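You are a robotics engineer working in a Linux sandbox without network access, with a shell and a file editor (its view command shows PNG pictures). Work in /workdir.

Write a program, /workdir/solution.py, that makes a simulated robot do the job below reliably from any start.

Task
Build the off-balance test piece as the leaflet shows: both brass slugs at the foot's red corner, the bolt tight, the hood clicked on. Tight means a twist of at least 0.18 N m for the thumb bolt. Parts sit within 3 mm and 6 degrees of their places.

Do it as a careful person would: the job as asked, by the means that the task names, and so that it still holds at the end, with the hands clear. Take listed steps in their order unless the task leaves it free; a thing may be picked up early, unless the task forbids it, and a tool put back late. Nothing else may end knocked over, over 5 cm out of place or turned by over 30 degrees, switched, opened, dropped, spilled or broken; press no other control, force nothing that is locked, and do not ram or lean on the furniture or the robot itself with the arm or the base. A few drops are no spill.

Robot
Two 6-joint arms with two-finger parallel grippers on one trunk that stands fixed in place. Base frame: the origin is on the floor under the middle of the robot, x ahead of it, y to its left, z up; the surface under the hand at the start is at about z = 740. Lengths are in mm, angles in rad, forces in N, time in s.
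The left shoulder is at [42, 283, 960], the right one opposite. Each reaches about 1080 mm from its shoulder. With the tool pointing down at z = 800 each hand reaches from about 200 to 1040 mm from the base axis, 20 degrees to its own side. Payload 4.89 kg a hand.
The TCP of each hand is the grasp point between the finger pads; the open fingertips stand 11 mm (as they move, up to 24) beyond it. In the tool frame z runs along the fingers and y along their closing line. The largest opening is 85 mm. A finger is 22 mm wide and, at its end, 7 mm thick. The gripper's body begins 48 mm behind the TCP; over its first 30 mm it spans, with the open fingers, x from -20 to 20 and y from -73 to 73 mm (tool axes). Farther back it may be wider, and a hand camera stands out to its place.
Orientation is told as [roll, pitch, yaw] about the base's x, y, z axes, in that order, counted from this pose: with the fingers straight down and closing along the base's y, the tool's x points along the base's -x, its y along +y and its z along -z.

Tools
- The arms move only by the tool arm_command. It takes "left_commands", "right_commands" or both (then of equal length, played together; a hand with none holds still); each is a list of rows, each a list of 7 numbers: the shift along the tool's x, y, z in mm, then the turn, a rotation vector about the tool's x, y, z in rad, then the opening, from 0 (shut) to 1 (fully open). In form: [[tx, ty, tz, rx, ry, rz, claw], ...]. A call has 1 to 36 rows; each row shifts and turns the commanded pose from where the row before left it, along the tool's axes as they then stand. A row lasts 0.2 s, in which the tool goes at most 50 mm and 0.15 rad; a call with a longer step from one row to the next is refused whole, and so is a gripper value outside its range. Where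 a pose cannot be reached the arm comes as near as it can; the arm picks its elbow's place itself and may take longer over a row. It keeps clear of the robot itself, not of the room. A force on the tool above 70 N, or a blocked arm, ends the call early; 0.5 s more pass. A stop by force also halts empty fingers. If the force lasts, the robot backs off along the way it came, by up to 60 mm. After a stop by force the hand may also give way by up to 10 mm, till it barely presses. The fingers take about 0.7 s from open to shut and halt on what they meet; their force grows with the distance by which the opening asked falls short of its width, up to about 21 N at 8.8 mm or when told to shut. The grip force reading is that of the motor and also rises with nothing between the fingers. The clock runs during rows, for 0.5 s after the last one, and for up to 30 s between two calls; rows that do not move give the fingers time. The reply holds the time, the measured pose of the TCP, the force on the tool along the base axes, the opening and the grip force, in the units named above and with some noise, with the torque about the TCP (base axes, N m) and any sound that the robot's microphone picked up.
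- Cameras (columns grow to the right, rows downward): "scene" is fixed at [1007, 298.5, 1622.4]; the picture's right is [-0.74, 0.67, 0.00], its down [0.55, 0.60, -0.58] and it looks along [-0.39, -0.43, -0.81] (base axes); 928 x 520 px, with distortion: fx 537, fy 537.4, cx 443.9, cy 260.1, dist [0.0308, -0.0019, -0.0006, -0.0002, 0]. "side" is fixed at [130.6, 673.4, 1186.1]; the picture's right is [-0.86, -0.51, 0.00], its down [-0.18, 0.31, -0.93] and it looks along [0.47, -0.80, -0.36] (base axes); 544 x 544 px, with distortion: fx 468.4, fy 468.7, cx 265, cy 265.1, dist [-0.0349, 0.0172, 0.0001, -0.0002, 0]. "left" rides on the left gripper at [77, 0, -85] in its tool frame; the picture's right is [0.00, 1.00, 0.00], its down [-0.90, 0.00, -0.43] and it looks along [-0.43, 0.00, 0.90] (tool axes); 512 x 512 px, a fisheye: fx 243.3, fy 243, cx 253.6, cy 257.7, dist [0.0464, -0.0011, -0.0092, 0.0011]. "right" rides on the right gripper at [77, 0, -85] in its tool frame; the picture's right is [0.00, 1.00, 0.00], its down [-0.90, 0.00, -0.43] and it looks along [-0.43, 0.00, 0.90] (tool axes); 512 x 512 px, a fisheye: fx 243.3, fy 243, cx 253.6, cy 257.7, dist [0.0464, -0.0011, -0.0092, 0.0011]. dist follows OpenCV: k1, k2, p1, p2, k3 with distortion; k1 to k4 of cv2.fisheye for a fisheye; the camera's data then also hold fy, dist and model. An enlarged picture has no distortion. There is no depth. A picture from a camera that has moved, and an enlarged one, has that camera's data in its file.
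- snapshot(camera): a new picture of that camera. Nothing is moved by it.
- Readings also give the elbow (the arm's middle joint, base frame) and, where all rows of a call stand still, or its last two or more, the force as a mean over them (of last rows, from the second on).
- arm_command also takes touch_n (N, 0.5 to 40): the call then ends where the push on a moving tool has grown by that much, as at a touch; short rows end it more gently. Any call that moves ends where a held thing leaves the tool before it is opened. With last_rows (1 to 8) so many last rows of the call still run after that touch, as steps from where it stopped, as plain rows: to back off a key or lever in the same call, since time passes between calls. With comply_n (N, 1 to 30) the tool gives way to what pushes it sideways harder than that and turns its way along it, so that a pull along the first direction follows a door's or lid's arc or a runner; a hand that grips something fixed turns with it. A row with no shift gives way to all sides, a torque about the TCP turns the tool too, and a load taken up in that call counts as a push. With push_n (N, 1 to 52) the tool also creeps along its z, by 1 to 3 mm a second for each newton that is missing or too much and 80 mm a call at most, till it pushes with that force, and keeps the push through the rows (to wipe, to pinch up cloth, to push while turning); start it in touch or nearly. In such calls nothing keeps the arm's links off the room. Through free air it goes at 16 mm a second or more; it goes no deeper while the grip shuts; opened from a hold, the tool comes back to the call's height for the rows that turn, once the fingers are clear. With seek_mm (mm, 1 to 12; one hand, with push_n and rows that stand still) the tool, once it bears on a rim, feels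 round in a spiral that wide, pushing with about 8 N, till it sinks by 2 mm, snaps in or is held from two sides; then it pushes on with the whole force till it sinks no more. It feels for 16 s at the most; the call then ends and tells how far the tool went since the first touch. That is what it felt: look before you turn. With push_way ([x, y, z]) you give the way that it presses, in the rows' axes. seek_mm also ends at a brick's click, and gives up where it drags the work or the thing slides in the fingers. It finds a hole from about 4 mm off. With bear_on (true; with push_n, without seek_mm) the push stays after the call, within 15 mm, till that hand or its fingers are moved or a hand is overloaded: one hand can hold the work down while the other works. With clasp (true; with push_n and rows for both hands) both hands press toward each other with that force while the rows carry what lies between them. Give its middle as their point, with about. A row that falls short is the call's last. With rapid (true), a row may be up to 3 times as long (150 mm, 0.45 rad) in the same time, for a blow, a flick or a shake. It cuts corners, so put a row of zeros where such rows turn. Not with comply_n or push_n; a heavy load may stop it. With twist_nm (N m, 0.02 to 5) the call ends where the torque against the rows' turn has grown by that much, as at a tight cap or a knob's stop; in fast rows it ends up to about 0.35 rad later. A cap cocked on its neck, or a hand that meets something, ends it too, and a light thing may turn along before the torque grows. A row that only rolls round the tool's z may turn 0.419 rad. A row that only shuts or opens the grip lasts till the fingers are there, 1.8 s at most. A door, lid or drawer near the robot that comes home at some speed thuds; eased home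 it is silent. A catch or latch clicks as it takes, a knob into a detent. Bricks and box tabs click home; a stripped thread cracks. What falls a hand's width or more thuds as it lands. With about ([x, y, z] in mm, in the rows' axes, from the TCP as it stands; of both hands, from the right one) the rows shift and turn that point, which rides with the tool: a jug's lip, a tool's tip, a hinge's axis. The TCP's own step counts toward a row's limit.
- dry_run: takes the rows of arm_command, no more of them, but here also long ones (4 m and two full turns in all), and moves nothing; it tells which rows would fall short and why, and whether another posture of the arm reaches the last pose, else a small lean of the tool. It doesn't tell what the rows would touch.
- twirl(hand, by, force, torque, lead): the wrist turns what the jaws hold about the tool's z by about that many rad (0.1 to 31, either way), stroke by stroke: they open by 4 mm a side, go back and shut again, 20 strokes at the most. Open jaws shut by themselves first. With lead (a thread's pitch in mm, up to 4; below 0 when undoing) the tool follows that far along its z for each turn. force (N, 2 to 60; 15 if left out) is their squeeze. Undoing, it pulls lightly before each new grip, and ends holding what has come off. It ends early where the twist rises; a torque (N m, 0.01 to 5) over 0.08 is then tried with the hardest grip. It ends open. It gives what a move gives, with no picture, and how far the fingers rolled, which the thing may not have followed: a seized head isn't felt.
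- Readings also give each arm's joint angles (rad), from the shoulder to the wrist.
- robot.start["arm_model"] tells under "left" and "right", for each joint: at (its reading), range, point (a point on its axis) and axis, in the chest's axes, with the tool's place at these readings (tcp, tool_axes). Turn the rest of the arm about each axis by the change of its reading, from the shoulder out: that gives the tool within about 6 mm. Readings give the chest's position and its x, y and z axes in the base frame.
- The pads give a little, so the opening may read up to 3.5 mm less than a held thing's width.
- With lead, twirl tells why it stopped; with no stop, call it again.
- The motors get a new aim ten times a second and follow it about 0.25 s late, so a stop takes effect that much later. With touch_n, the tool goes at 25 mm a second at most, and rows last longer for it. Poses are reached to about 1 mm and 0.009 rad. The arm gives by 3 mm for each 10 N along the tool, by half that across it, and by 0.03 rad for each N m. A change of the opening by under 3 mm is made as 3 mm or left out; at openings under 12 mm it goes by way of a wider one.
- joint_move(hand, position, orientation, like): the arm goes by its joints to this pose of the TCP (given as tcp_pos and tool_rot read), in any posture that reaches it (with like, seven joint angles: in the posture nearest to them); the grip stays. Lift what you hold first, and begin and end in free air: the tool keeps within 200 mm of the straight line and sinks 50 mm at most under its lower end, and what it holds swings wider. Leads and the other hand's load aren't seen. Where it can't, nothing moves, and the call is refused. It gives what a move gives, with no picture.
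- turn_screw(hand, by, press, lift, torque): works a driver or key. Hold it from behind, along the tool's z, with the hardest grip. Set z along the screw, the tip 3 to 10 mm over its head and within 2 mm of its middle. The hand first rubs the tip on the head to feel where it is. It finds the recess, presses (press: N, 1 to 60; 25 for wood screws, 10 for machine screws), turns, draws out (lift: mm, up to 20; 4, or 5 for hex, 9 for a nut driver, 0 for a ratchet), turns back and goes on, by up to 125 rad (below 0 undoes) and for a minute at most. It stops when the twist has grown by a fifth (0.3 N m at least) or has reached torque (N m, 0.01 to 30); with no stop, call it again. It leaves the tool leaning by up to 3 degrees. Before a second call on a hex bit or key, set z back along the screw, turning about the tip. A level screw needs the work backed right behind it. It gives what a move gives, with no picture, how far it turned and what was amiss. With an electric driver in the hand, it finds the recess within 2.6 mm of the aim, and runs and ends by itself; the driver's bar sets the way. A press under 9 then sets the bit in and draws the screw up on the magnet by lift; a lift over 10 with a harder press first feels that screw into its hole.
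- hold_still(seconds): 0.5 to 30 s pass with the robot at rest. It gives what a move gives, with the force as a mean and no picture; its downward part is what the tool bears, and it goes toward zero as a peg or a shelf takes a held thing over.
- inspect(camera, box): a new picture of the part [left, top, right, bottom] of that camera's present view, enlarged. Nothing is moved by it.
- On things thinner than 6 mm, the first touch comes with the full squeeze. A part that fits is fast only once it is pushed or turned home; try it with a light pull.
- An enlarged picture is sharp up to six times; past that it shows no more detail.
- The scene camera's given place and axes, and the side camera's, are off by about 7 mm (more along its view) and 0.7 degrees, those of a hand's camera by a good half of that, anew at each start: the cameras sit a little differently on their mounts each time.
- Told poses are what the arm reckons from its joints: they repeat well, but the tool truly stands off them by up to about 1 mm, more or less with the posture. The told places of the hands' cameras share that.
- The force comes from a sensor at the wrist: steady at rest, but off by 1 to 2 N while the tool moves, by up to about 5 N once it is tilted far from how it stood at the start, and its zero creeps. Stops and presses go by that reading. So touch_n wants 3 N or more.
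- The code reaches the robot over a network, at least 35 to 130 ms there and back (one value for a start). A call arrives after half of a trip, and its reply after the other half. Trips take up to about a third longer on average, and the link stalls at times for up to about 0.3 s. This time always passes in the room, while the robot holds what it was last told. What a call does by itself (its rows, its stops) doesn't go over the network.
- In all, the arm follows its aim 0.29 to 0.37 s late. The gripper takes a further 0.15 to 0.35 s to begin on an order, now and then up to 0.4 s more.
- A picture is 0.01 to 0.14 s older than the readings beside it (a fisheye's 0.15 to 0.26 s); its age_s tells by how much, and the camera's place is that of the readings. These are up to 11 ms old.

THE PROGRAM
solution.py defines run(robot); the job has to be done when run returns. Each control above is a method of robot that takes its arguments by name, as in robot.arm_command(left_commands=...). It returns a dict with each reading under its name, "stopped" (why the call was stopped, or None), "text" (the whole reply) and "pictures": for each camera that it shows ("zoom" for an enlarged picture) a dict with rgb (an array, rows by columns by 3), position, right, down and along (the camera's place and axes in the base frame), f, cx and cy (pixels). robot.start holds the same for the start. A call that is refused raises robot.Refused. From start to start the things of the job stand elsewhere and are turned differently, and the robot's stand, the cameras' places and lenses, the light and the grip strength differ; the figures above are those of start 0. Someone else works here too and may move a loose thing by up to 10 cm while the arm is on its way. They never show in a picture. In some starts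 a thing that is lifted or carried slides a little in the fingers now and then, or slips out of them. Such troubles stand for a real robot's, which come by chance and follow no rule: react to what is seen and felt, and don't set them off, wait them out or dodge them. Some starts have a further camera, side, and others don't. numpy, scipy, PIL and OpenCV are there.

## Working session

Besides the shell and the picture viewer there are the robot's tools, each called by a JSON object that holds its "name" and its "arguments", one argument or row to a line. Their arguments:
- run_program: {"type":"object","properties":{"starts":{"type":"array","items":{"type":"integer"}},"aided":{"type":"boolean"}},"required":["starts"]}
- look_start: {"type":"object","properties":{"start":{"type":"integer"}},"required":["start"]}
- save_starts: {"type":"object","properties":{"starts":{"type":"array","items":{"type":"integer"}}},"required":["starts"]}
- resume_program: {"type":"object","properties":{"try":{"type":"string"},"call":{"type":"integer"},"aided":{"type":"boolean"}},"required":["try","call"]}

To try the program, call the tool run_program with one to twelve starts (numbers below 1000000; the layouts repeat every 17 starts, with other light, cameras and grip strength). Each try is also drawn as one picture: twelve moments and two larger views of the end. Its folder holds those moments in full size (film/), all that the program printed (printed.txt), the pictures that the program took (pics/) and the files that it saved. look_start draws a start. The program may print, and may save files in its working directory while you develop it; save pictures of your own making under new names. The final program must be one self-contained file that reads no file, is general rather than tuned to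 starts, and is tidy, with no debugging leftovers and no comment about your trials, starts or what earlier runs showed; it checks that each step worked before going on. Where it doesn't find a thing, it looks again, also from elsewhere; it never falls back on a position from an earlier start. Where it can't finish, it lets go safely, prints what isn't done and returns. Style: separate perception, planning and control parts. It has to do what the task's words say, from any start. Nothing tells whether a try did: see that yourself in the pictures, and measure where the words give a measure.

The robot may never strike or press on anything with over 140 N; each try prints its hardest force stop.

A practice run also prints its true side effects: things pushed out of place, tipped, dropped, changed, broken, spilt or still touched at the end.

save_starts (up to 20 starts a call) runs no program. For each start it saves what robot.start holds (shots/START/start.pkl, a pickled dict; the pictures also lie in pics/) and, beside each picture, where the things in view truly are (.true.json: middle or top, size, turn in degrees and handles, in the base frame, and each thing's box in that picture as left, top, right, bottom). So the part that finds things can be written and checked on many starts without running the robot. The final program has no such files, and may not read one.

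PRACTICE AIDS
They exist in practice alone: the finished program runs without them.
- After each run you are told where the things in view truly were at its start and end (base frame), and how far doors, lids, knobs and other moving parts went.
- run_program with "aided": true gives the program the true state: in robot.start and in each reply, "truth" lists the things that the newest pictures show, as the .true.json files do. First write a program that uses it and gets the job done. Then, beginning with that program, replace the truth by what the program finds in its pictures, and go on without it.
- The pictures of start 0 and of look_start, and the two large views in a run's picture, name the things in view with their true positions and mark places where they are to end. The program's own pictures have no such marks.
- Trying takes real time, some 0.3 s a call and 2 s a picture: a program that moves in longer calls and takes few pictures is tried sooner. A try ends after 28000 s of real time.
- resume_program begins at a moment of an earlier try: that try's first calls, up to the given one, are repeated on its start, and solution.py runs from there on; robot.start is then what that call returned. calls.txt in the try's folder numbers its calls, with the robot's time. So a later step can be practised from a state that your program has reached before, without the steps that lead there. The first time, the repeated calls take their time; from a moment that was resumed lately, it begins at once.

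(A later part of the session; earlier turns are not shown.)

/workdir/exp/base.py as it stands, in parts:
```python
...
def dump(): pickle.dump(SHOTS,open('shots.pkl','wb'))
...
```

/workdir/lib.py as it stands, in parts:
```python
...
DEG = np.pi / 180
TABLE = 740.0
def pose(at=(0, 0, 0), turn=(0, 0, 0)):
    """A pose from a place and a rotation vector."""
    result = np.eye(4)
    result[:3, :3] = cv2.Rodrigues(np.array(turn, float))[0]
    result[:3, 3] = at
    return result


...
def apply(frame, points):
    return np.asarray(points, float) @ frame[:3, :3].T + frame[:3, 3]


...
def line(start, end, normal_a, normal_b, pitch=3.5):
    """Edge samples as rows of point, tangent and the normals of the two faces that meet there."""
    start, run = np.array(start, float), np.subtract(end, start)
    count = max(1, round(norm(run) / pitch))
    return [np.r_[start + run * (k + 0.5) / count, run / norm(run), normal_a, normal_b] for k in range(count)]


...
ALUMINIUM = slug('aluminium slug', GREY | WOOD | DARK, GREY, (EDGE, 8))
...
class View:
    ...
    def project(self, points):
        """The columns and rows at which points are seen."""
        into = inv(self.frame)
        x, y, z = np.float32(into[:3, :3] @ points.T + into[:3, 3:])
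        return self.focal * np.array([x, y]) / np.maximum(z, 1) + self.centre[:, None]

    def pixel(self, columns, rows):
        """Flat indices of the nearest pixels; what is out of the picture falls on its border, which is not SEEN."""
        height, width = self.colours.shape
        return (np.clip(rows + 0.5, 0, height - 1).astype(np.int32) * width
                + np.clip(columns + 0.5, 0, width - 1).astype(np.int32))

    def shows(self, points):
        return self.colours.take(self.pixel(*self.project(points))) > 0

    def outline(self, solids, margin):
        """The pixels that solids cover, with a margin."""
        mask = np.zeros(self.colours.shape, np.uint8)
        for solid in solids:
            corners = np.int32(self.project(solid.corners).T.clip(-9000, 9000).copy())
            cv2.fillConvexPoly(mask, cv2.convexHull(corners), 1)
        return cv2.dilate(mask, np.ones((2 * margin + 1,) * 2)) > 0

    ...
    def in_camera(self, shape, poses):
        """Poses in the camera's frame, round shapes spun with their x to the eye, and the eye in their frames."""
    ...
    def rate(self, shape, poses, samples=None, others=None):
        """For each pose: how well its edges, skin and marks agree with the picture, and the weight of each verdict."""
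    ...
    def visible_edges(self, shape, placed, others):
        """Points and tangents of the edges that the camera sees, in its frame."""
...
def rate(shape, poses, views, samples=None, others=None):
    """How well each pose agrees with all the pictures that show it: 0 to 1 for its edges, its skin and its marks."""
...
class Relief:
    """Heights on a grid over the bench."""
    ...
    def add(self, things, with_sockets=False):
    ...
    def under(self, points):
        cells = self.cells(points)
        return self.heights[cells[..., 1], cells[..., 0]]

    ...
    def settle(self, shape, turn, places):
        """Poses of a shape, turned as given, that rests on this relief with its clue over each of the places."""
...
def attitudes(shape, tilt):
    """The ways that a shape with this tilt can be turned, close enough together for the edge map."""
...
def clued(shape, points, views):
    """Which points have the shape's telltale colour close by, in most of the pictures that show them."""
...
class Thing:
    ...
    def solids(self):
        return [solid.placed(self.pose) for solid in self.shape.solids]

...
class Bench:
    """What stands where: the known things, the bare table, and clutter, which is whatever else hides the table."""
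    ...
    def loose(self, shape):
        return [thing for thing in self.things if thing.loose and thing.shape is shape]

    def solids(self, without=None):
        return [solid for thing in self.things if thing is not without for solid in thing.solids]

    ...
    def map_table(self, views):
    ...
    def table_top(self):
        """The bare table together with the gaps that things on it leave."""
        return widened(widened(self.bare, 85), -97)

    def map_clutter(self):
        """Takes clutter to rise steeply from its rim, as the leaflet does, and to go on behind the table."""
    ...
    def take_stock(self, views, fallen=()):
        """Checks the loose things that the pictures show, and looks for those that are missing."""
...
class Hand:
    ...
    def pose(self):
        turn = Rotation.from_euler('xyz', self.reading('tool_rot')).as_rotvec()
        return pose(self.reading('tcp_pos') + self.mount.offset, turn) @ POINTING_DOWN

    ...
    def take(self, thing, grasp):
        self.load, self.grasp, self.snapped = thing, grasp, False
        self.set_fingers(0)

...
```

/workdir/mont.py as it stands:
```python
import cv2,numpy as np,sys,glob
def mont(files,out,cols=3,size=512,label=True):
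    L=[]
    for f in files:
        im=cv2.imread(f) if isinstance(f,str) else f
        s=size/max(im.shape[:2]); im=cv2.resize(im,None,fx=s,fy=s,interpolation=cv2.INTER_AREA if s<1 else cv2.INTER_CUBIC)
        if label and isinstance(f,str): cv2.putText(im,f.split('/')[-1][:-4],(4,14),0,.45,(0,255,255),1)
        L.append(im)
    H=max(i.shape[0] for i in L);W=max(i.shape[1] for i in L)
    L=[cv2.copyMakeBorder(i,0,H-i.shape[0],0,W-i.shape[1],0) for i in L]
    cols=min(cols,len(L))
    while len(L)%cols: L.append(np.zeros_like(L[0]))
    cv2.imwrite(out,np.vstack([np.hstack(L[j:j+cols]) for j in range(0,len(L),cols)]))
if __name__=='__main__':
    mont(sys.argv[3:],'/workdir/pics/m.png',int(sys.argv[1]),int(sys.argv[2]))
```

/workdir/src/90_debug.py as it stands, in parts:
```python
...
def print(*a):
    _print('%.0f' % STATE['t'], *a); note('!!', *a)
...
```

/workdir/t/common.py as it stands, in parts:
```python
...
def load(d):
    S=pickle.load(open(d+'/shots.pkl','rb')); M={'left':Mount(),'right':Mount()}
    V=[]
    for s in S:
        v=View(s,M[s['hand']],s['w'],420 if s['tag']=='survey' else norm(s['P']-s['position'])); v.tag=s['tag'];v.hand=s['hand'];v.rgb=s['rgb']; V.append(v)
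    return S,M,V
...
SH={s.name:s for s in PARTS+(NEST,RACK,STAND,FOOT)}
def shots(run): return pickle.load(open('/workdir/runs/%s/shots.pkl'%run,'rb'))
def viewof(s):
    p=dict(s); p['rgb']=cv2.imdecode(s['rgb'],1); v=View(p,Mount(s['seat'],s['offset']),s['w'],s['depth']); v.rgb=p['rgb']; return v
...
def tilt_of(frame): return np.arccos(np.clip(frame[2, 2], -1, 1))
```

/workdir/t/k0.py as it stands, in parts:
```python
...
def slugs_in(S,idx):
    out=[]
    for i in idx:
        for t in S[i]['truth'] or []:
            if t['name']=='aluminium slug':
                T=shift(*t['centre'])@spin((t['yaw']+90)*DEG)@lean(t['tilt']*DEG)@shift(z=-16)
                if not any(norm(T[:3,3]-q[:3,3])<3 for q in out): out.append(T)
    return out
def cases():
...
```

View /workdir/pics/m.png

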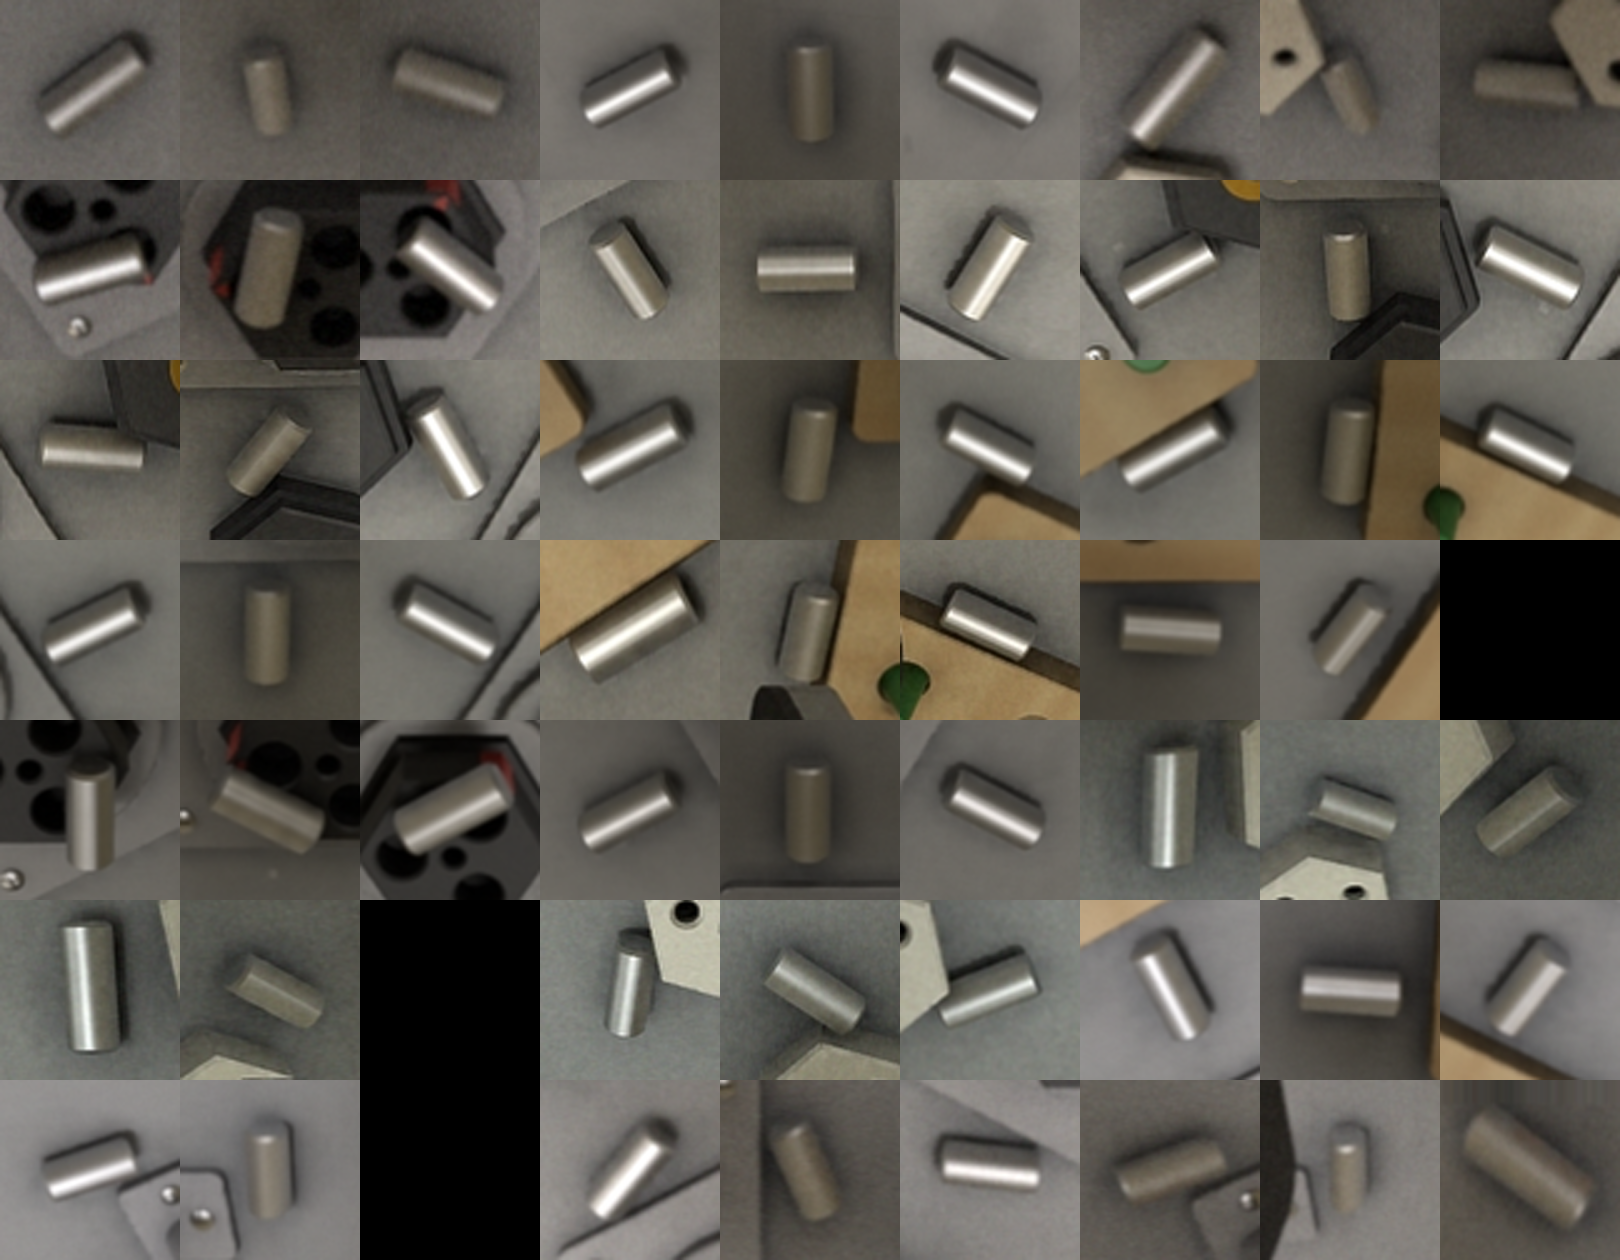

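```bash
cd /workdir && cat > t/k1.py <<'E'
# builds a cache of the fallen-slug cases
from k0 import *
out=[]; last=None
for run,idx in cases():
    if run!=last:
        S=shots(run); last=run
        b=Bench(); b.things=[Thing(SH[n],p,l) for n,p,l in S[22]['things']]
        sv=[]
        for s in S[:14]:
            ref=next(x for x in S[22:]+S[::-1] if x['hand']==s['hand'] and abs(x['offset']).sum()>0) if any(x['hand']==s['hand'] and abs(x['offset']).sum()>0 for x in S) else s
            s=dict(s); s['seat'],s['offset']=ref['seat'],ref['offset']; sv.append(s)
        b.map_table([viewof(s) for s in sv]); b.map_clutter(); bare=np.packbits(b.bare); 
    out.append(dict(run=run,idx=idx,shots=[S[i] for i in idx],true=slugs_in(S,idx),bare=bare))
pickle.dump(out,open('t/fallen.pkl','wb'))
E
python t/k1.py; cat > t/k2.py <<'E'
from common import *
C=pickle.load(open('/workdir/t/fallen.pkl','rb'))
def setup(c):
    V=[viewof(s) for s in c['shots']]; b=Bench()
    b.things=[Thing(SH[n],p,l) for n,p,l in c['shots'][0]['things'] if n!='aluminium slug' or not l]
    b.bare=np.unpackbits(c['bare']).reshape(Relief.SHAPE)>0; b.map_clutter()
    return V,b
def mid(p): return apply(p,ALUMINIUM.middle)
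def trial(k):
    c=C[k]; V,b=setup(c); got=[]; orig=lib.search; t0=time.time()
    def spy(sh,*a,**kw):
        r=orig(sh,*a,**kw)
        if sh is ALUMINIUM: got.extend(r)
        return r
    keep=[t for t in b.things if not t.loose]
    lib.search=spy; b.take_stock(V,{ALUMINIUM}); lib.search=orig
    chosen=b.loose(ALUMINIUM); txt=[]
    for T in c['true']:
        if any(norm(t.middle-mid(T))<6 for t in keep): continue
        n=sum(v.shows(mid(T)[None])[0] for v in V)
        near=[(s,p) for s,p in got if norm(mid(p)-mid(T))<6]
        ch=[t for t in chosen if norm(t.middle-mid(T))<6]
        ang=np.arccos(min(1,abs(ch[0].pose[:3,2]@T[:3,2])))/DEG if ch else -1
        txt.append('%s n%d t%2.0f s%.2f%s'%('ok  ' if ch else 'MISS' if n else 'out ',n,np.arccos(abs(T[2,2]))/DEG,near[0][0] if near else 0,' d%.1f a%.0f'%(norm(ch[0].middle-mid(T)),ang) if ch else ''))
    false=[(s,p) for s,p in got if all(norm(mid(p)-mid(T))>14 for T in c['true'])]
    f=['%.2f%s%.0f n%d'%(s,mid(p).round().astype(int),tilt_of(p)/DEG,sum(v.shows(mid(p)[None])[0] for v in V)) for s,p in false[:1]]
    return '%2d %s | %s | F %s %.0fs'%(k,c['run'][-2:],' ; '.join(txt),*(f or ['-']),time.time()-t0)
if __name__=='__main__':
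    import multiprocessing as mp; cv2.setNumThreads(1)
    ks=[int(a) for a in sys.argv[1:]] or range(len(C))
    with mp.Pool(2) as p:
        for r in p.imap(trial,ks): print(r,flush=True)
E
export OMP_NUM_THREADS=1 OPENBLAS_NUM_THREADS=1; time python t/k2.py
```

```text
 0 64 | ok   n3 t90 s0.42 d0.8 a0 ; ok   n3 t 0 s0.51 d0.8 a0 | F 0.38[ 587 -201  751]75 n1 8s
 1 64 | ok   n3 t90 s0.36 d0.9 a1 ; ok   n3 t90 s0.39 d2.6 a1 | F 0.38[ 584 -198  751]75 n2 9s
 2 64 | out  n0 t90 s0.00 ; ok   n3 t90 s0.35 d0.3 a1 | F 0.34[637  76 759]90 n1 5s
 3 64 | MISS n1 t90 s0.35 ; MISS n3 t90 s0.00 | F 0.41[ 880 -244  757]35 n1 7s
 4 64 | MISS n3 t90 s0.00 ; ok   n3 t90 s0.36 d3.4 a1 | F 0.40[ 724 -176  747]90 n1 9s
 5 64 | MISS n3 t90 s0.00 ; ok   n3 t90 s0.38 d2.9 a1 | F 0.31[636 201 763]75 n1 6s
 6 64 | ok   n3 t90 s0.48 d0.7 a79 ; MISS n3 t90 s0.28 | F 0.38[ 879 -246  747]90 n1 9s
 7 65 | out  n0 t 0 s0.00 ; ok   n2 t90 s0.45 d1.0 a0 | F 0.33[751 216 757]35 n1 7s
 8 65 | ok   n3 t90 s0.43 d0.7 a0 ; ok   n1 t90 s0.36 d0.7 a0 | F 0.34[913 -55 755]55 n1 7s
 9 65 | ok   n3 t90 s0.46 d0.5 a1 ; ok   n3 t90 s0.46 d0.6 a1 | F 0.44[1022 -344  757]35 n1 8s
10 65 | ok   n1 t90 s0.41 d0.9 a0 ; ok   n3 t90 s0.43 d0.6 a0 | F 0.37[ 824 -296  755]75 n1 7s
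11 65 | ok   n1 t90 s0.45 d5.6 a0 ; ok   n3 t90 s0.40 d0.8 a0 | F 0.33[680 -28 763]75 n1 6s
12 65 | ok   n1 t90 s0.36 d1.2 a1 ; MISS n3 t90 s0.00 | F 0.36[860  13 747]90 n1 7s
13 65 | ok   n1 t90 s0.39 d5.1 a1 ; MISS n3 t90 s0.27 | F 0.40[1018 -344  757]35 n1 8s
14 66 | MISS n3 t90 s0.38 ; ok   n3 t 0 s0.50 d1.1 a0 | F 0.42[918 161 757]35 n1 6s
15 66 | MISS n3 t90 s0.34 ; ok   n3 t90 s0.39 d4.3 a1 | F 0.41[ 723 -137  755]75 n1 6s
16 66 | MISS n3 t90 s0.00 ; ok   n3 t90 s0.40 d4.3 a1 | F 0.37[ 481 -183  751]75 n1 6s
17 66 | MISS n3 t90 s0.00 ; ok   n3 t90 s0.42 d1.1 a1 | F 0.32[ 562 -189  755]55 n1 5s
18 66 | MISS n3 t90 s0.00 ; ok   n3 t90 s0.38 d1.3 a0 | F 0.34[ 732 -166  792]90 n1 6s
19 66 | ok   n3 t90 s0.30 d4.4 a0 ; ok   n3 t90 s0.38 d0.5 a1 | F 0.30[660 246 751]75 n1 7s
20 66 | ok   n3 t90 s0.38 d4.8 a1 ; MISS n3 t90 s0.34 | F 0.35[637 132 759]90 n1 7s
21 67 | ok   n2 t90 s0.47 d1.0 a1 ; MISS n2 t90 s0.42 | F 0.43[ 818 -240  755]75 n1 4s
22 67 | ok   n2 t90 s0.39 d1.1 a2 ; ok   n2 t90 s0.47 d1.4 a0 | F 0.35[1022  102  757]35 n1 4s
23 67 | ok   n3 t90 s0.38 d3.9 a1 ; out  n0 t90 s0.00 | F 0.41[599  48 755]55 n1 4s
24 67 | ok   n3 t90 s0.54 d1.1 a1 ; ok   n1 t90 s0.39 d3.4 a1 | F 0.28[ 823 -243  755]75 n2 6s
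25 67 | ok   n2 t90 s0.46 d1.1 a1 ; ok   n2 t90 s0.34 d1.1 a5 | F 0.32[735 152 763]75 n1 5s
26 67 | ok   n3 t90 s0.42 d1.0 a0 ; out  n0 t90 s0.00 | F 0.42[739  31 769]35 n1 4s
27 68 | out  n0 t 0 s0.00 ; ok   n3 t90 s0.45 d0.5 a0 | F 0.47[778 -86 755]75 n1 8s
28 68 | ok   n3 t 0 s0.51 d0.8 a0 ; ok   n3 t90 s0.50 d0.5 a0 | F 0.47[773 -87 755]75 n1 9s
29 68 | ok   n2 t90 s0.48 d0.7 a0 ; ok   n2 t90 s0.48 d0.8 a0 | F 0.39[662  50 781]75 n2 6s
30 68 | ok   n2 t90 s0.54 d0.4 a0 ; ok   n2 t90 s0.49 d0.7 a0 | F 0.39[ 784 -110  800]55 n1 7s
31 68 | ok   n3 t90 s0.39 d0.4 a0 ; MISS n3 t90 s0.34 | F 0.45[778 -90 751]90 n1 8s
32 68 | MISS n3 t90 s0.34 ; ok   n3 t90 s0.38 d1.0 a0 | F 0.50[778 -86 755]75 n1 7s
33 68 | MISS n3 t90 s0.00 ; ok   n3 t90 s0.48 d0.4 a0 | F 0.46[762 -94 761]35 n1 8s
34 69 | ok   n3 t 0 s0.52 d0.8 a0 ; ok   n3 t90 s0.40 d3.9 a0 | F 0.35[ 717 -240  755]75 n1 5s
35 69 | out  n0 t 0 s0.00 ; MISS n3 t90 s0.28 | F 0.31[651 102 769]35 n1 7s
36 69 | ok   n2 t 0 s0.54 d0.6 a0 ; MISS n2 t90 s0.42 | F 0.47[ 725 -238  755]75 n1 4s
37 69 | ok   n1 t90 s0.43 d4.5 a15 ; ok   n3 t90 s0.36 d1.1 a3 | F 0.31[596  96 769]35 n1 7s
38 69 | ok   n3 t90 s0.29 d1.0 a1 ; out  n0 t90 s0.00 | F 0.32[ 724 -237  754]75 n1 7s
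39 69 | ok   n3 t90 s0.29 d3.5 a1 ; out  n0 t90 s0.00 | F 0.34[ 469 -335  751]75 n1 6s
40 69 | ok   n1 t90 s0.44 d3.9 a3 ; ok   n3 t90 s0.39 d1.0 a2 | F 0.35[631  40 759]90 n1 7s
41 70 | ok   n3 t90 s0.32 d1.4 a0 ; ok   n3 t 0 s0.48 d1.8 a0 | F 0.41[387  94 755]55 n1 7s
42 70 | ok   n3 t76 s0.50 d1.7 a32 ; ok   n3 t 0 s0.49 d2.0 a0 | F 0.32[586  98 763]75 n1 8s
43 70 | ok   n3 t76 s0.38 d1.7 a31 ; ok   n3 t 0 s0.55 d1.3 a0 | F 0.36[831 -10 751]75 n1 9s
44 70 | ok   n3 t76 s0.44 d2.0 a32 ; ok   n3 t90 s0.41 d1.3 a1 | F 0.45[388  94 755]55 n1 6s
45 70 | ok   n3 t76 s0.42 d1.9 a32 ; ok   n3 t90 s0.40 d0.9 a1 | F 0.43[388  94 755]55 n1 6s
46 70 | ok   n3 t76 s0.43 d1.8 a32 ; MISS n3 t90 s0.42 | F 0.46[ 677 -290  755]75 n1 7s
47 70 | ok   n3 t76 s0.34 d1.8 a32 ; ok   n3 t90 s0.39 d1.4 a0 | F 0.40[406 113 755]55 n1 7s
48 71 | MISS n3 t90 s0.30 ; out  n0 t 0 s0.00 | F 0.35[738   5 755]55 n1 5s
49 71 | MISS n3 t90 s0.00 ; out  n0 t 0 s0.00 | F 0.36[ 814 -134  747]90 n1 7s
50 71 | MISS n2 t90 s0.39 ; ok   n2 t90 s0.41 d1.0 a1 | F 0.42[561 -51 781]75 n2 6s
51 71 | MISS n3 t90 s0.36 ; out  n0 t90 s0.00 | F 0.45[486 603 757]35 n1 4s
52 71 | MISS n3 t90 s0.00 ; MISS n3 t90 s0.00 | F 0.42[ 494 -240  751]75 n1 7s
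53 71 | MISS n1 t90 s0.29 ; MISS n3 t90 s0.00 | F 0.41[626 -17 757]35 n1 5s
54 71 | ok   n3 t90 s0.34 d5.0 a5 ; ok   n3 t72 s0.41 d0.9 a17 | F 0.35[ 459 -276  755]55 n1 7s
55 58 | MISS n3 t90 s0.33 ; ok   n1 t 0 s0.50 d2.8 a0 | F 0.41[ 447 -240  751]75 n1 7s
56 59 | ok   n1 t 0 s0.58 d1.6 a0 ; ok   n3 t90 s0.57 d0.5 a0 | F 0.46[364 126 747]90 n1 5s
57 59 | ok   n3 t90 s0.36 d0.3 a0 ; ok   n1 t90 s0.49 d2.2 a0 | F 0.41[701 137 755]55 n1 5s
58 60 | MISS n3 t90 s0.31 ; ok   n3 t 0 s0.51 d1.0 a0 | F 0.44[832 146 751]75 n1 5s
real	3m21.634s
user	6m30.765s
sys	0m4.098s
```

```bash
cd /workdir && cat > t/k3.py <<'E'
from k2 import *
def grain_map(image, scale, c=1.5, si=1.0, sd=0.8):
    g=cv2.GaussianBlur(image,(0,0),sd*scale)
    dx, dy = (cv2.Sobel(g, -1, *order, scale=scale / 8) for order in ((1, 0), (0, 1)))
    xx, yy, xy = (cv2.GaussianBlur(a.mean(2),(0,0),si*scale) for a in (dx*dx,dy*dy,dx*dy))
    return (xx-yy)/(xx+yy+c), 2*xy/(xx+yy+c)
def vis(s):
    h=np.dstack([np.arctan2(s[1],s[0])/DEG%360,np.ones_like(s[0]),np.hypot(*s).clip(0,1)]); return np.uint8(cv2.cvtColor(np.float32(h),cv2.COLOR_HSV2BGR)*255)
if __name__=='__main__':
  rows=[]
  for k,j in ((3,1),(12,1),(16,0),(33,0),(49,0),(52,0),(53,1),(55,0)):
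    c=C[k]; V,b=setup(c); T=c['true'][j]; row=[]
    for v in V:
        u=tuple(map(float,v.project(mid(T)[None])[:,0]))
        for im in (np.uint8(v.rgb)[...,::-1].copy(),vis(v.slopes),vis(grain_map(np.float32(v.rgb),v.scale))):
            row.append(cv2.resize(cv2.getRectSubPix(im,(72,72),u),None,fx=2.25,fy=2.25,interpolation=cv2.INTER_CUBIC))
    rows.append(np.hstack(row)); print(V[0].scale)
  cv2.imwrite('pics/m.png',np.vstack(rows))
E
python t/k3.py
```

```text
1.239845869686175
1.239818724955042
1.2329081237208563
1.2417486258319834
1.2314327835501724
1.2360999028974826
1.2305139496318038
1.2387462762063501
```

View /workdir/pics/m.png

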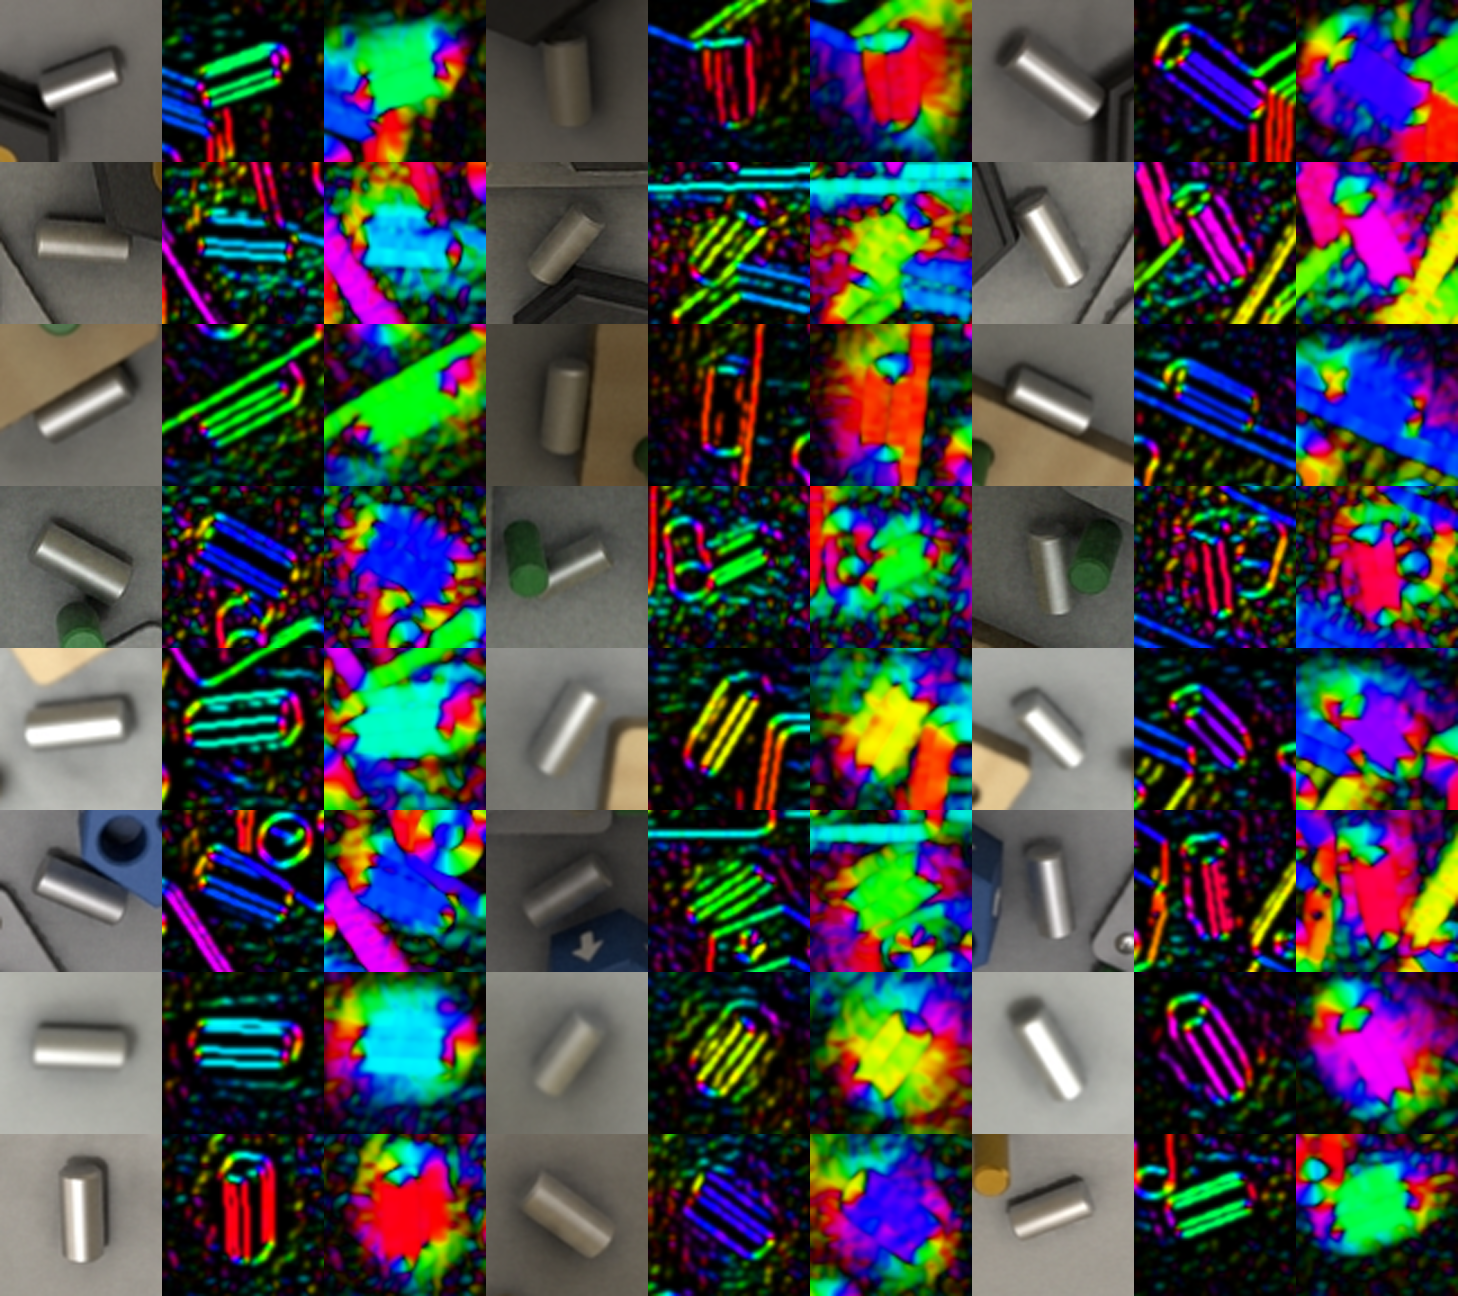

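```bash
cd /workdir && cat > t/k4.py <<'E'
# feature dump for lying poses
from k3 import *
def ax(ys,zs): return np.float32([(0,y,z,0,0,1) for y in ys for z in zs])
def cr(ys,zs): return np.float32([(0,y,z,0,1,0) for y in ys for z in zs])
E=ALUMINIUM.edges; fl=abs(E[:,5])>.9
G={'body':ax((-4.5,0,4.5),(6,11,16,21,26)),'bl':ax((-6,),(6,11,16,21,26)),'br':ax((6,),(6,11,16,21,26)),'xa':ax((-5,0,5),(-7,-11)),'xb':ax((-5,0,5),(39,43)),
   'sl':ax((-17,),(8,16,24)),'sr':ax((17,),(8,16,24))}
def along(v,maps,local,rows,front=None):
    axes=np.ascontiguousarray(local[:,:3].transpose(1,2,0))
    x,y,z=rows[:,:3]@axes[:,:3]+axes[:,3:]; x,y=x/z,y/z
    i=v.pixel(v.focal*x+v.centre[0],v.focal*y+v.centre[1]); sh=v.colours.take(i)>0
    if front is not None: sh&=front
    tx,ty,tz=rows[:,3:6]@axes[:,:3]; tx,ty=tx-x*tz,ty-y*tz; L=np.hypot(tx,ty)+1e-6
    return [(((ty*ty-tx*tx)*m[0].take(i)-2*tx*ty*m[1].take(i))/L*sh).sum(0)/((L*sh).sum(0)+1e-3) for m in maps]
def known_mask(v,b):
    mask=np.zeros(v.colours.shape,np.uint8)
    for t in b.things:
        if v.shows(apply(t.pose,t.shape.corners)).any():
            P,T=v.visible_edges(t.shape,t.pose,b.solids(t))
            for p,tt in zip(P,T):
                a,c=[(v.focal*q[:2]/q[2]+v.centre).round().astype(int).tolist() for q in (p-2*tt,p+2*tt)]
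                cv2.line(mask,a,c,1,int(4*v.scale))
    return (mask>0)|v.outline([s for t in b.things if t.loose for s in t.solids],1)
NAMES=['E','skin','Ek','fl','fr','ea','eb','flk','frk','eak','ebk','gea','geb']+list(G)+['bodyk','shown']
def feats(v,poses):
    local,eyes=v.in_camera(ALUMINIUM,poses); out=[]
    r,w=v.rate(ALUMINIUM,poses); 
    def fr(rows): return np.any([n@eyes.T-(n*rows[:,:3]).sum(1)[:,None]>0 for n in (rows[:,6:9],rows[:,9:])],axis=0)
    gs=[E[fl&(E[:,1]<0)],E[fl&(E[:,1]>0)],E[~fl&(E[:,2]<16)],E[~fl&(E[:,2]>16)]]
    a=[along(v,(v.slopes,v.ks,v.grain),local,g,fr(g)) for g in gs]
    out=[r[0],r[1],along(v,(v.ks,),local,E,fr(E))[0]]+[x[0] for x in a]+[x[1] for x in a]+[a[2][2],a[3][2]]+[along(v,(v.grain,),local,g)[0] for g in G.values()]+[along(v,(v.kg,),local,G['body'])[0],w[0]*v.shows(poses[:,:3,:3]@ALUMINIUM.middle+poses[:,:3,3])]
    return np.float32(out).T
def dump(k):
    c=C[k]; V,b=setup(c); b.map_table(V)
    for v in V:
        v.grain=grain_map(np.float32(v.rgb),v.scale); m=known_mask(v,b); v.ks=[s*~m for s in v.slopes]; v.kg=[s*~m for s in v.grain]
    floor=b.floor(); places=Relief.places(b.table_top()&(Relief().add(t for t in b.things if t.loose).heights==TABLE))
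    places=places[clued(ALUMINIUM,np.c_[places,floor.under(places)+7],V)]
    keepP,keepF=[],[]; M=np.array([mid(T) for T in c['true']])
    for turn in attitudes(ALUMINIUM,90):
        P=floor.settle(ALUMINIUM,turn,places); F=np.concatenate([np.stack([feats(v,q) for v in V],1) for q in np.array_split(P,1+len(P)//2000)])
        w=F[...,-1:]; A=(F*w).sum(1)/(w.sum(1)+.15); m=P[:,:3,:3]@ALUMINIUM.middle+P[:,:3,3]
        sel=(A[:,0]*A[:,1]>.15)|(A[:,0]*A[:,13]>.08)|(norm(m[:,None]-M,axis=2).min(1)<5)
        keepP.append(P[sel]); keepF.append(F[sel])
    P,F=np.concatenate(keepP),np.concatenate(keepF)
    fixed=[t.middle for t in b.things if not t.loose]
    return dict(k=k,m=np.float32(P[:,:3,:3]@ALUMINIUM.middle+P[:,:3,3]),ax=np.float32(P[:,:3,2]),F=np.float16(F),true=[(mid(T),T[:3,2],sum(v.shows(mid(T)[None])[0] for v in V),any(norm(f-mid(T))<6 for f in fixed)) for T in c['true']])
if __name__=='__main__':
    import multiprocessing as mp; cv2.setNumThreads(1)
    with mp.Pool(2) as p: R=p.map(dump,range(len(C)),1)
    pickle.dump(R,open('t/feat.pkl','wb')); print([len(r['m']) for r in R])
E
export OMP_NUM_THREADS=1 OPENBLAS_NUM_THREADS=1; time python t/k4.py
```

```text
[2048, 1713, 1661, 2444, 1879, 2558, 1609, 2197, 2202, 3020, 2363, 1624, 2890, 2399, 2238, 1710, 2693, 1266, 1550, 2147, 1081, 1886, 2593, 1857, 1995, 1589, 1467, 1781, 1761, 1746, 1399, 2248, 2144, 1644, 2242, 1474, 1636, 1401, 919, 862, 1505, 2311, 2571, 2286, 1195, 1102, 2598, 1775, 1475, 1595, 1588, 1085, 2103, 2968, 2067, 917, 1433, 2340, 1958]
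real	4m22.524s
user	8m30.245s
sys	0m3.901s
```

```bash
cd /workdir && cat > t/k5.py <<'E'
import pickle,numpy as np
from numpy.linalg import norm
np.set_printoptions(precision=2,suppress=True,linewidth=170)
R=pickle.load(open('/workdir/t/feat.pkl','rb'))
N=['E','skin','Ek','fl','fr','ea','eb','flk','frk','eak','ebk','gea','geb','body','bl','br','xa','xb','sl','sr','bodyk','shown']
def avg(r,prior=.15):
    F=np.float32(r['F']); w=F[...,-1:]; A=(F*w).sum(1)/(w.sum(1)+prior); d={n:A[:,i] for i,n in enumerate(N)}; d['n']=w.sum(1)[:,0]; return d
p=lambda x:np.maximum(x,0)
def ev(name,f,prior=.15,show=False):
    T,Fs,wins,errs=[],[],[],[]
    for r in R:
        d=avg(r,prior); s=eval(f,{'p':p,'np':np,'mn':np.minimum,'mx':np.maximum},d)
        far=np.all([norm(r['m']-t[0],axis=1)>14 for t in r['true']],axis=0); i=np.flatnonzero(far)[s[far].argmax()]; Fs.append(s[i])
        for m,a,n,fixed in r['true']:
            if n<2 or abs(a[2])>.1 or fixed: continue
            dist=norm(r['m']-m,axis=1); near=np.flatnonzero(dist<=14); j=near[s[near].argmax()]
            T.append(s[j]); wins.append(s[j]/s[i]); errs.append(dist[j])
            if show and s[j]<1.25*s[i]: print(r['k'],'true %.2f n%d'%(s[j],n),m,'d%.1f'%dist[j],'false %.2f'%s[i],r['m'][i],'n%.1f'%d['n'][i])
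    wins=np.array(wins)
    print('%-70s lose %2d/%d  <1.25: %2d  true'%(f,(wins<1).sum(),len(wins),(wins<1.25).sum()),np.percentile(T,(0,5,50)),'false',np.percentile(Fs,(50,95,100)),'err',np.percentile(errs,(50,90,100)).round(1),'pr',prior)
if __name__=='__main__':
  for f in ['E*skin','Ek*skin','E*skin*p(body)','Ek*skin*p(body)','Ek*skin*p(bodyk)','E*skin*p(body-p(xa+xb)/2)','E*skin*p(body-p(mx(xa,xb)))','E*skin*p(body)*(1-p(mx(xa,xb)))',
    'skin*p(body)*p(ea+eb)/2','skin*p(body)*p(mn(ea,eb))','skin*p(body)*np.sqrt(p(ea)*p(eb))','skin*np.sqrt(p(fl+fr)/2*p(ea+eb)/2)','skin*(p(fl)*p(fr)*p(ea)*p(eb))**.25',
    'Ek*skin*p(body-p(xa+xb)/2)']:
    for pr in (.15,.8): ev('',f,pr)
E
python t/k5.py
```

```text
E*skin                                                                 lose 27/78  <1.25: 55  true [0.2  0.24 0.32] false [0.29 0.4  0.42] err [1.  4.2 6.7] pr 0.15
E*skin                                                                 lose  6/78  <1.25: 23  true [0.1  0.16 0.21] false [0.15 0.18 0.23] err [1.2 4.2 6.7] pr 0.8
Ek*skin                                                                lose 11/78  <1.25: 28  true [0.18 0.19 0.31] false [0.22 0.3  0.4 ] err [1.2 4.2 6.7] pr 0.15
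Ek*skin                                                                lose  1/78  <1.25:  7  true [0.1  0.13 0.2 ] false [0.12 0.15 0.17] err [1.4 4.2 6.7] pr 0.8
E*skin*p(body)                                                         lose  1/78  <1.25: 11  true [0.15 0.21 0.28] false [0.15 0.22 0.24] err [1.  3.2 5. ] pr 0.15
E*skin*p(body)                                                         lose  1/78  <1.25:  3  true [0.05 0.11 0.15] false [0.08 0.1  0.11] err [1.  3.2 5. ] pr 0.8
Ek*skin*p(body)                                                        lose  1/78  <1.25:  6  true [0.14 0.16 0.26] false [0.14 0.17 0.18] err [1.  3.6 5. ] pr 0.15
Ek*skin*p(body)                                                        lose  1/78  <1.25:  1  true [0.05 0.09 0.14] false [0.05 0.09 0.1 ] err [1.  3.6 5. ] pr 0.8
Ek*skin*p(bodyk)                                                       lose  3/78  <1.25:  6  true [0.07 0.16 0.26] false [0.13 0.16 0.18] err [1.  3.3 5. ] pr 0.15
Ek*skin*p(bodyk)                                                       lose  1/78  <1.25:  2  true [0.04 0.09 0.14] false [0.04 0.07 0.07] err [1.  3.3 5. ] pr 0.8
E*skin*p(body-p(xa+xb)/2)                                              lose  4/78  <1.25:  9  true [0.11 0.17 0.28] false [0.13 0.21 0.23] err [1.  3.2 5. ] pr 0.15
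E*skin*p(body-p(xa+xb)/2)                                              lose  1/78  <1.25:  2  true [0.05 0.1  0.15] false [0.06 0.09 0.1 ] err [1.  3.2 5. ] pr 0.8
E*skin*p(body-p(mx(xa,xb)))                                            lose  5/78  <1.25:  9  true [0.1  0.14 0.26] false [0.12 0.21 0.23] err [1.  3.4 5. ] pr 0.15
E*skin*p(body-p(mx(xa,xb)))                                            lose  2/78  <1.25:  5  true [0.05 0.08 0.14] false [0.06 0.08 0.09] err [1.  3.4 5. ] pr 0.8
E*skin*p(body)*(1-p(mx(xa,xb)))                                        lose  5/78  <1.25:  9  true [0.1  0.14 0.27] false [0.12 0.21 0.23] err [1.  4.1 6.4] pr 0.15
E*skin*p(body)*(1-p(mx(xa,xb)))                                        lose  2/78  <1.25:  3  true [0.05 0.09 0.14] false [0.06 0.08 0.1 ] err [1.  4.1 6.7] pr 0.8
skin*p(body)*p(ea+eb)/2                                                lose 19/78  <1.25: 38  true [0.08 0.13 0.2 ] false [0.15 0.26 0.27] err [1.  2.2 4.1] pr 0.15
skin*p(body)*p(ea+eb)/2                                                lose  1/78  <1.25:  1  true [0.02 0.07 0.11] false [0.03 0.05 0.06] err [1.  2.2 4.1] pr 0.8
skin*p(body)*p(mn(ea,eb))                                              lose  1/78  <1.25:  7  true [0.02 0.09 0.17] false [0.06 0.11 0.13] err [1.  3.  4.5] pr 0.15
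skin*p(body)*p(mn(ea,eb))                                              lose  1/78  <1.25:  1  true [0.   0.05 0.09] false [0.02 0.03 0.05] err [1.  3.  4.5] pr 0.8
skin*p(body)*np.sqrt(p(ea)*p(eb))                                      lose  5/78  <1.25:  9  true [0.02 0.12 0.19] false [0.09 0.14 0.17] err [1.  2.2 6.1] pr 0.15
skin*p(body)*np.sqrt(p(ea)*p(eb))                                      lose  1/78  <1.25:  1  true [0.01 0.07 0.11] false [0.02 0.04 0.06] err [1.  2.2 6.1] pr 0.8
skin*np.sqrt(p(fl+fr)/2*p(ea+eb)/2)                                    lose 41/78  <1.25: 62  true [0.17 0.21 0.3 ] false [0.31 0.39 0.47] err [1.  3.  6.7] pr 0.15
skin*np.sqrt(p(fl+fr)/2*p(ea+eb)/2)                                    lose  7/78  <1.25: 22  true [0.07 0.15 0.2 ] false [0.14 0.17 0.19] err [1.  3.1 6.7] pr 0.8
skin*(p(fl)*p(fr)*p(ea)*p(eb))**.25                                    lose 18/78  <1.25: 34  true [0.11 0.2  0.3 ] false [0.21 0.36 0.46] err [1.2 3.2 6.7] pr 0.15
skin*(p(fl)*p(fr)*p(ea)*p(eb))**.25                                    lose  3/78  <1.25: 11  true [0.05 0.13 0.19] false [0.12 0.16 0.19] err [1.2 3.2 6.7] pr 0.8
Ek*skin*p(body-p(xa+xb)/2)                                             lose  0/78  <1.25:  1  true [0.11 0.16 0.26] false [0.11 0.14 0.15] err [1.  3.6 5. ] pr 0.15
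Ek*skin*p(body-p(xa+xb)/2)                                             lose  1/78  <1.25:  1  true [0.05 0.08 0.14] false [0.04 0.07 0.08] err [1.  3.6 5. ] pr 0.8
```

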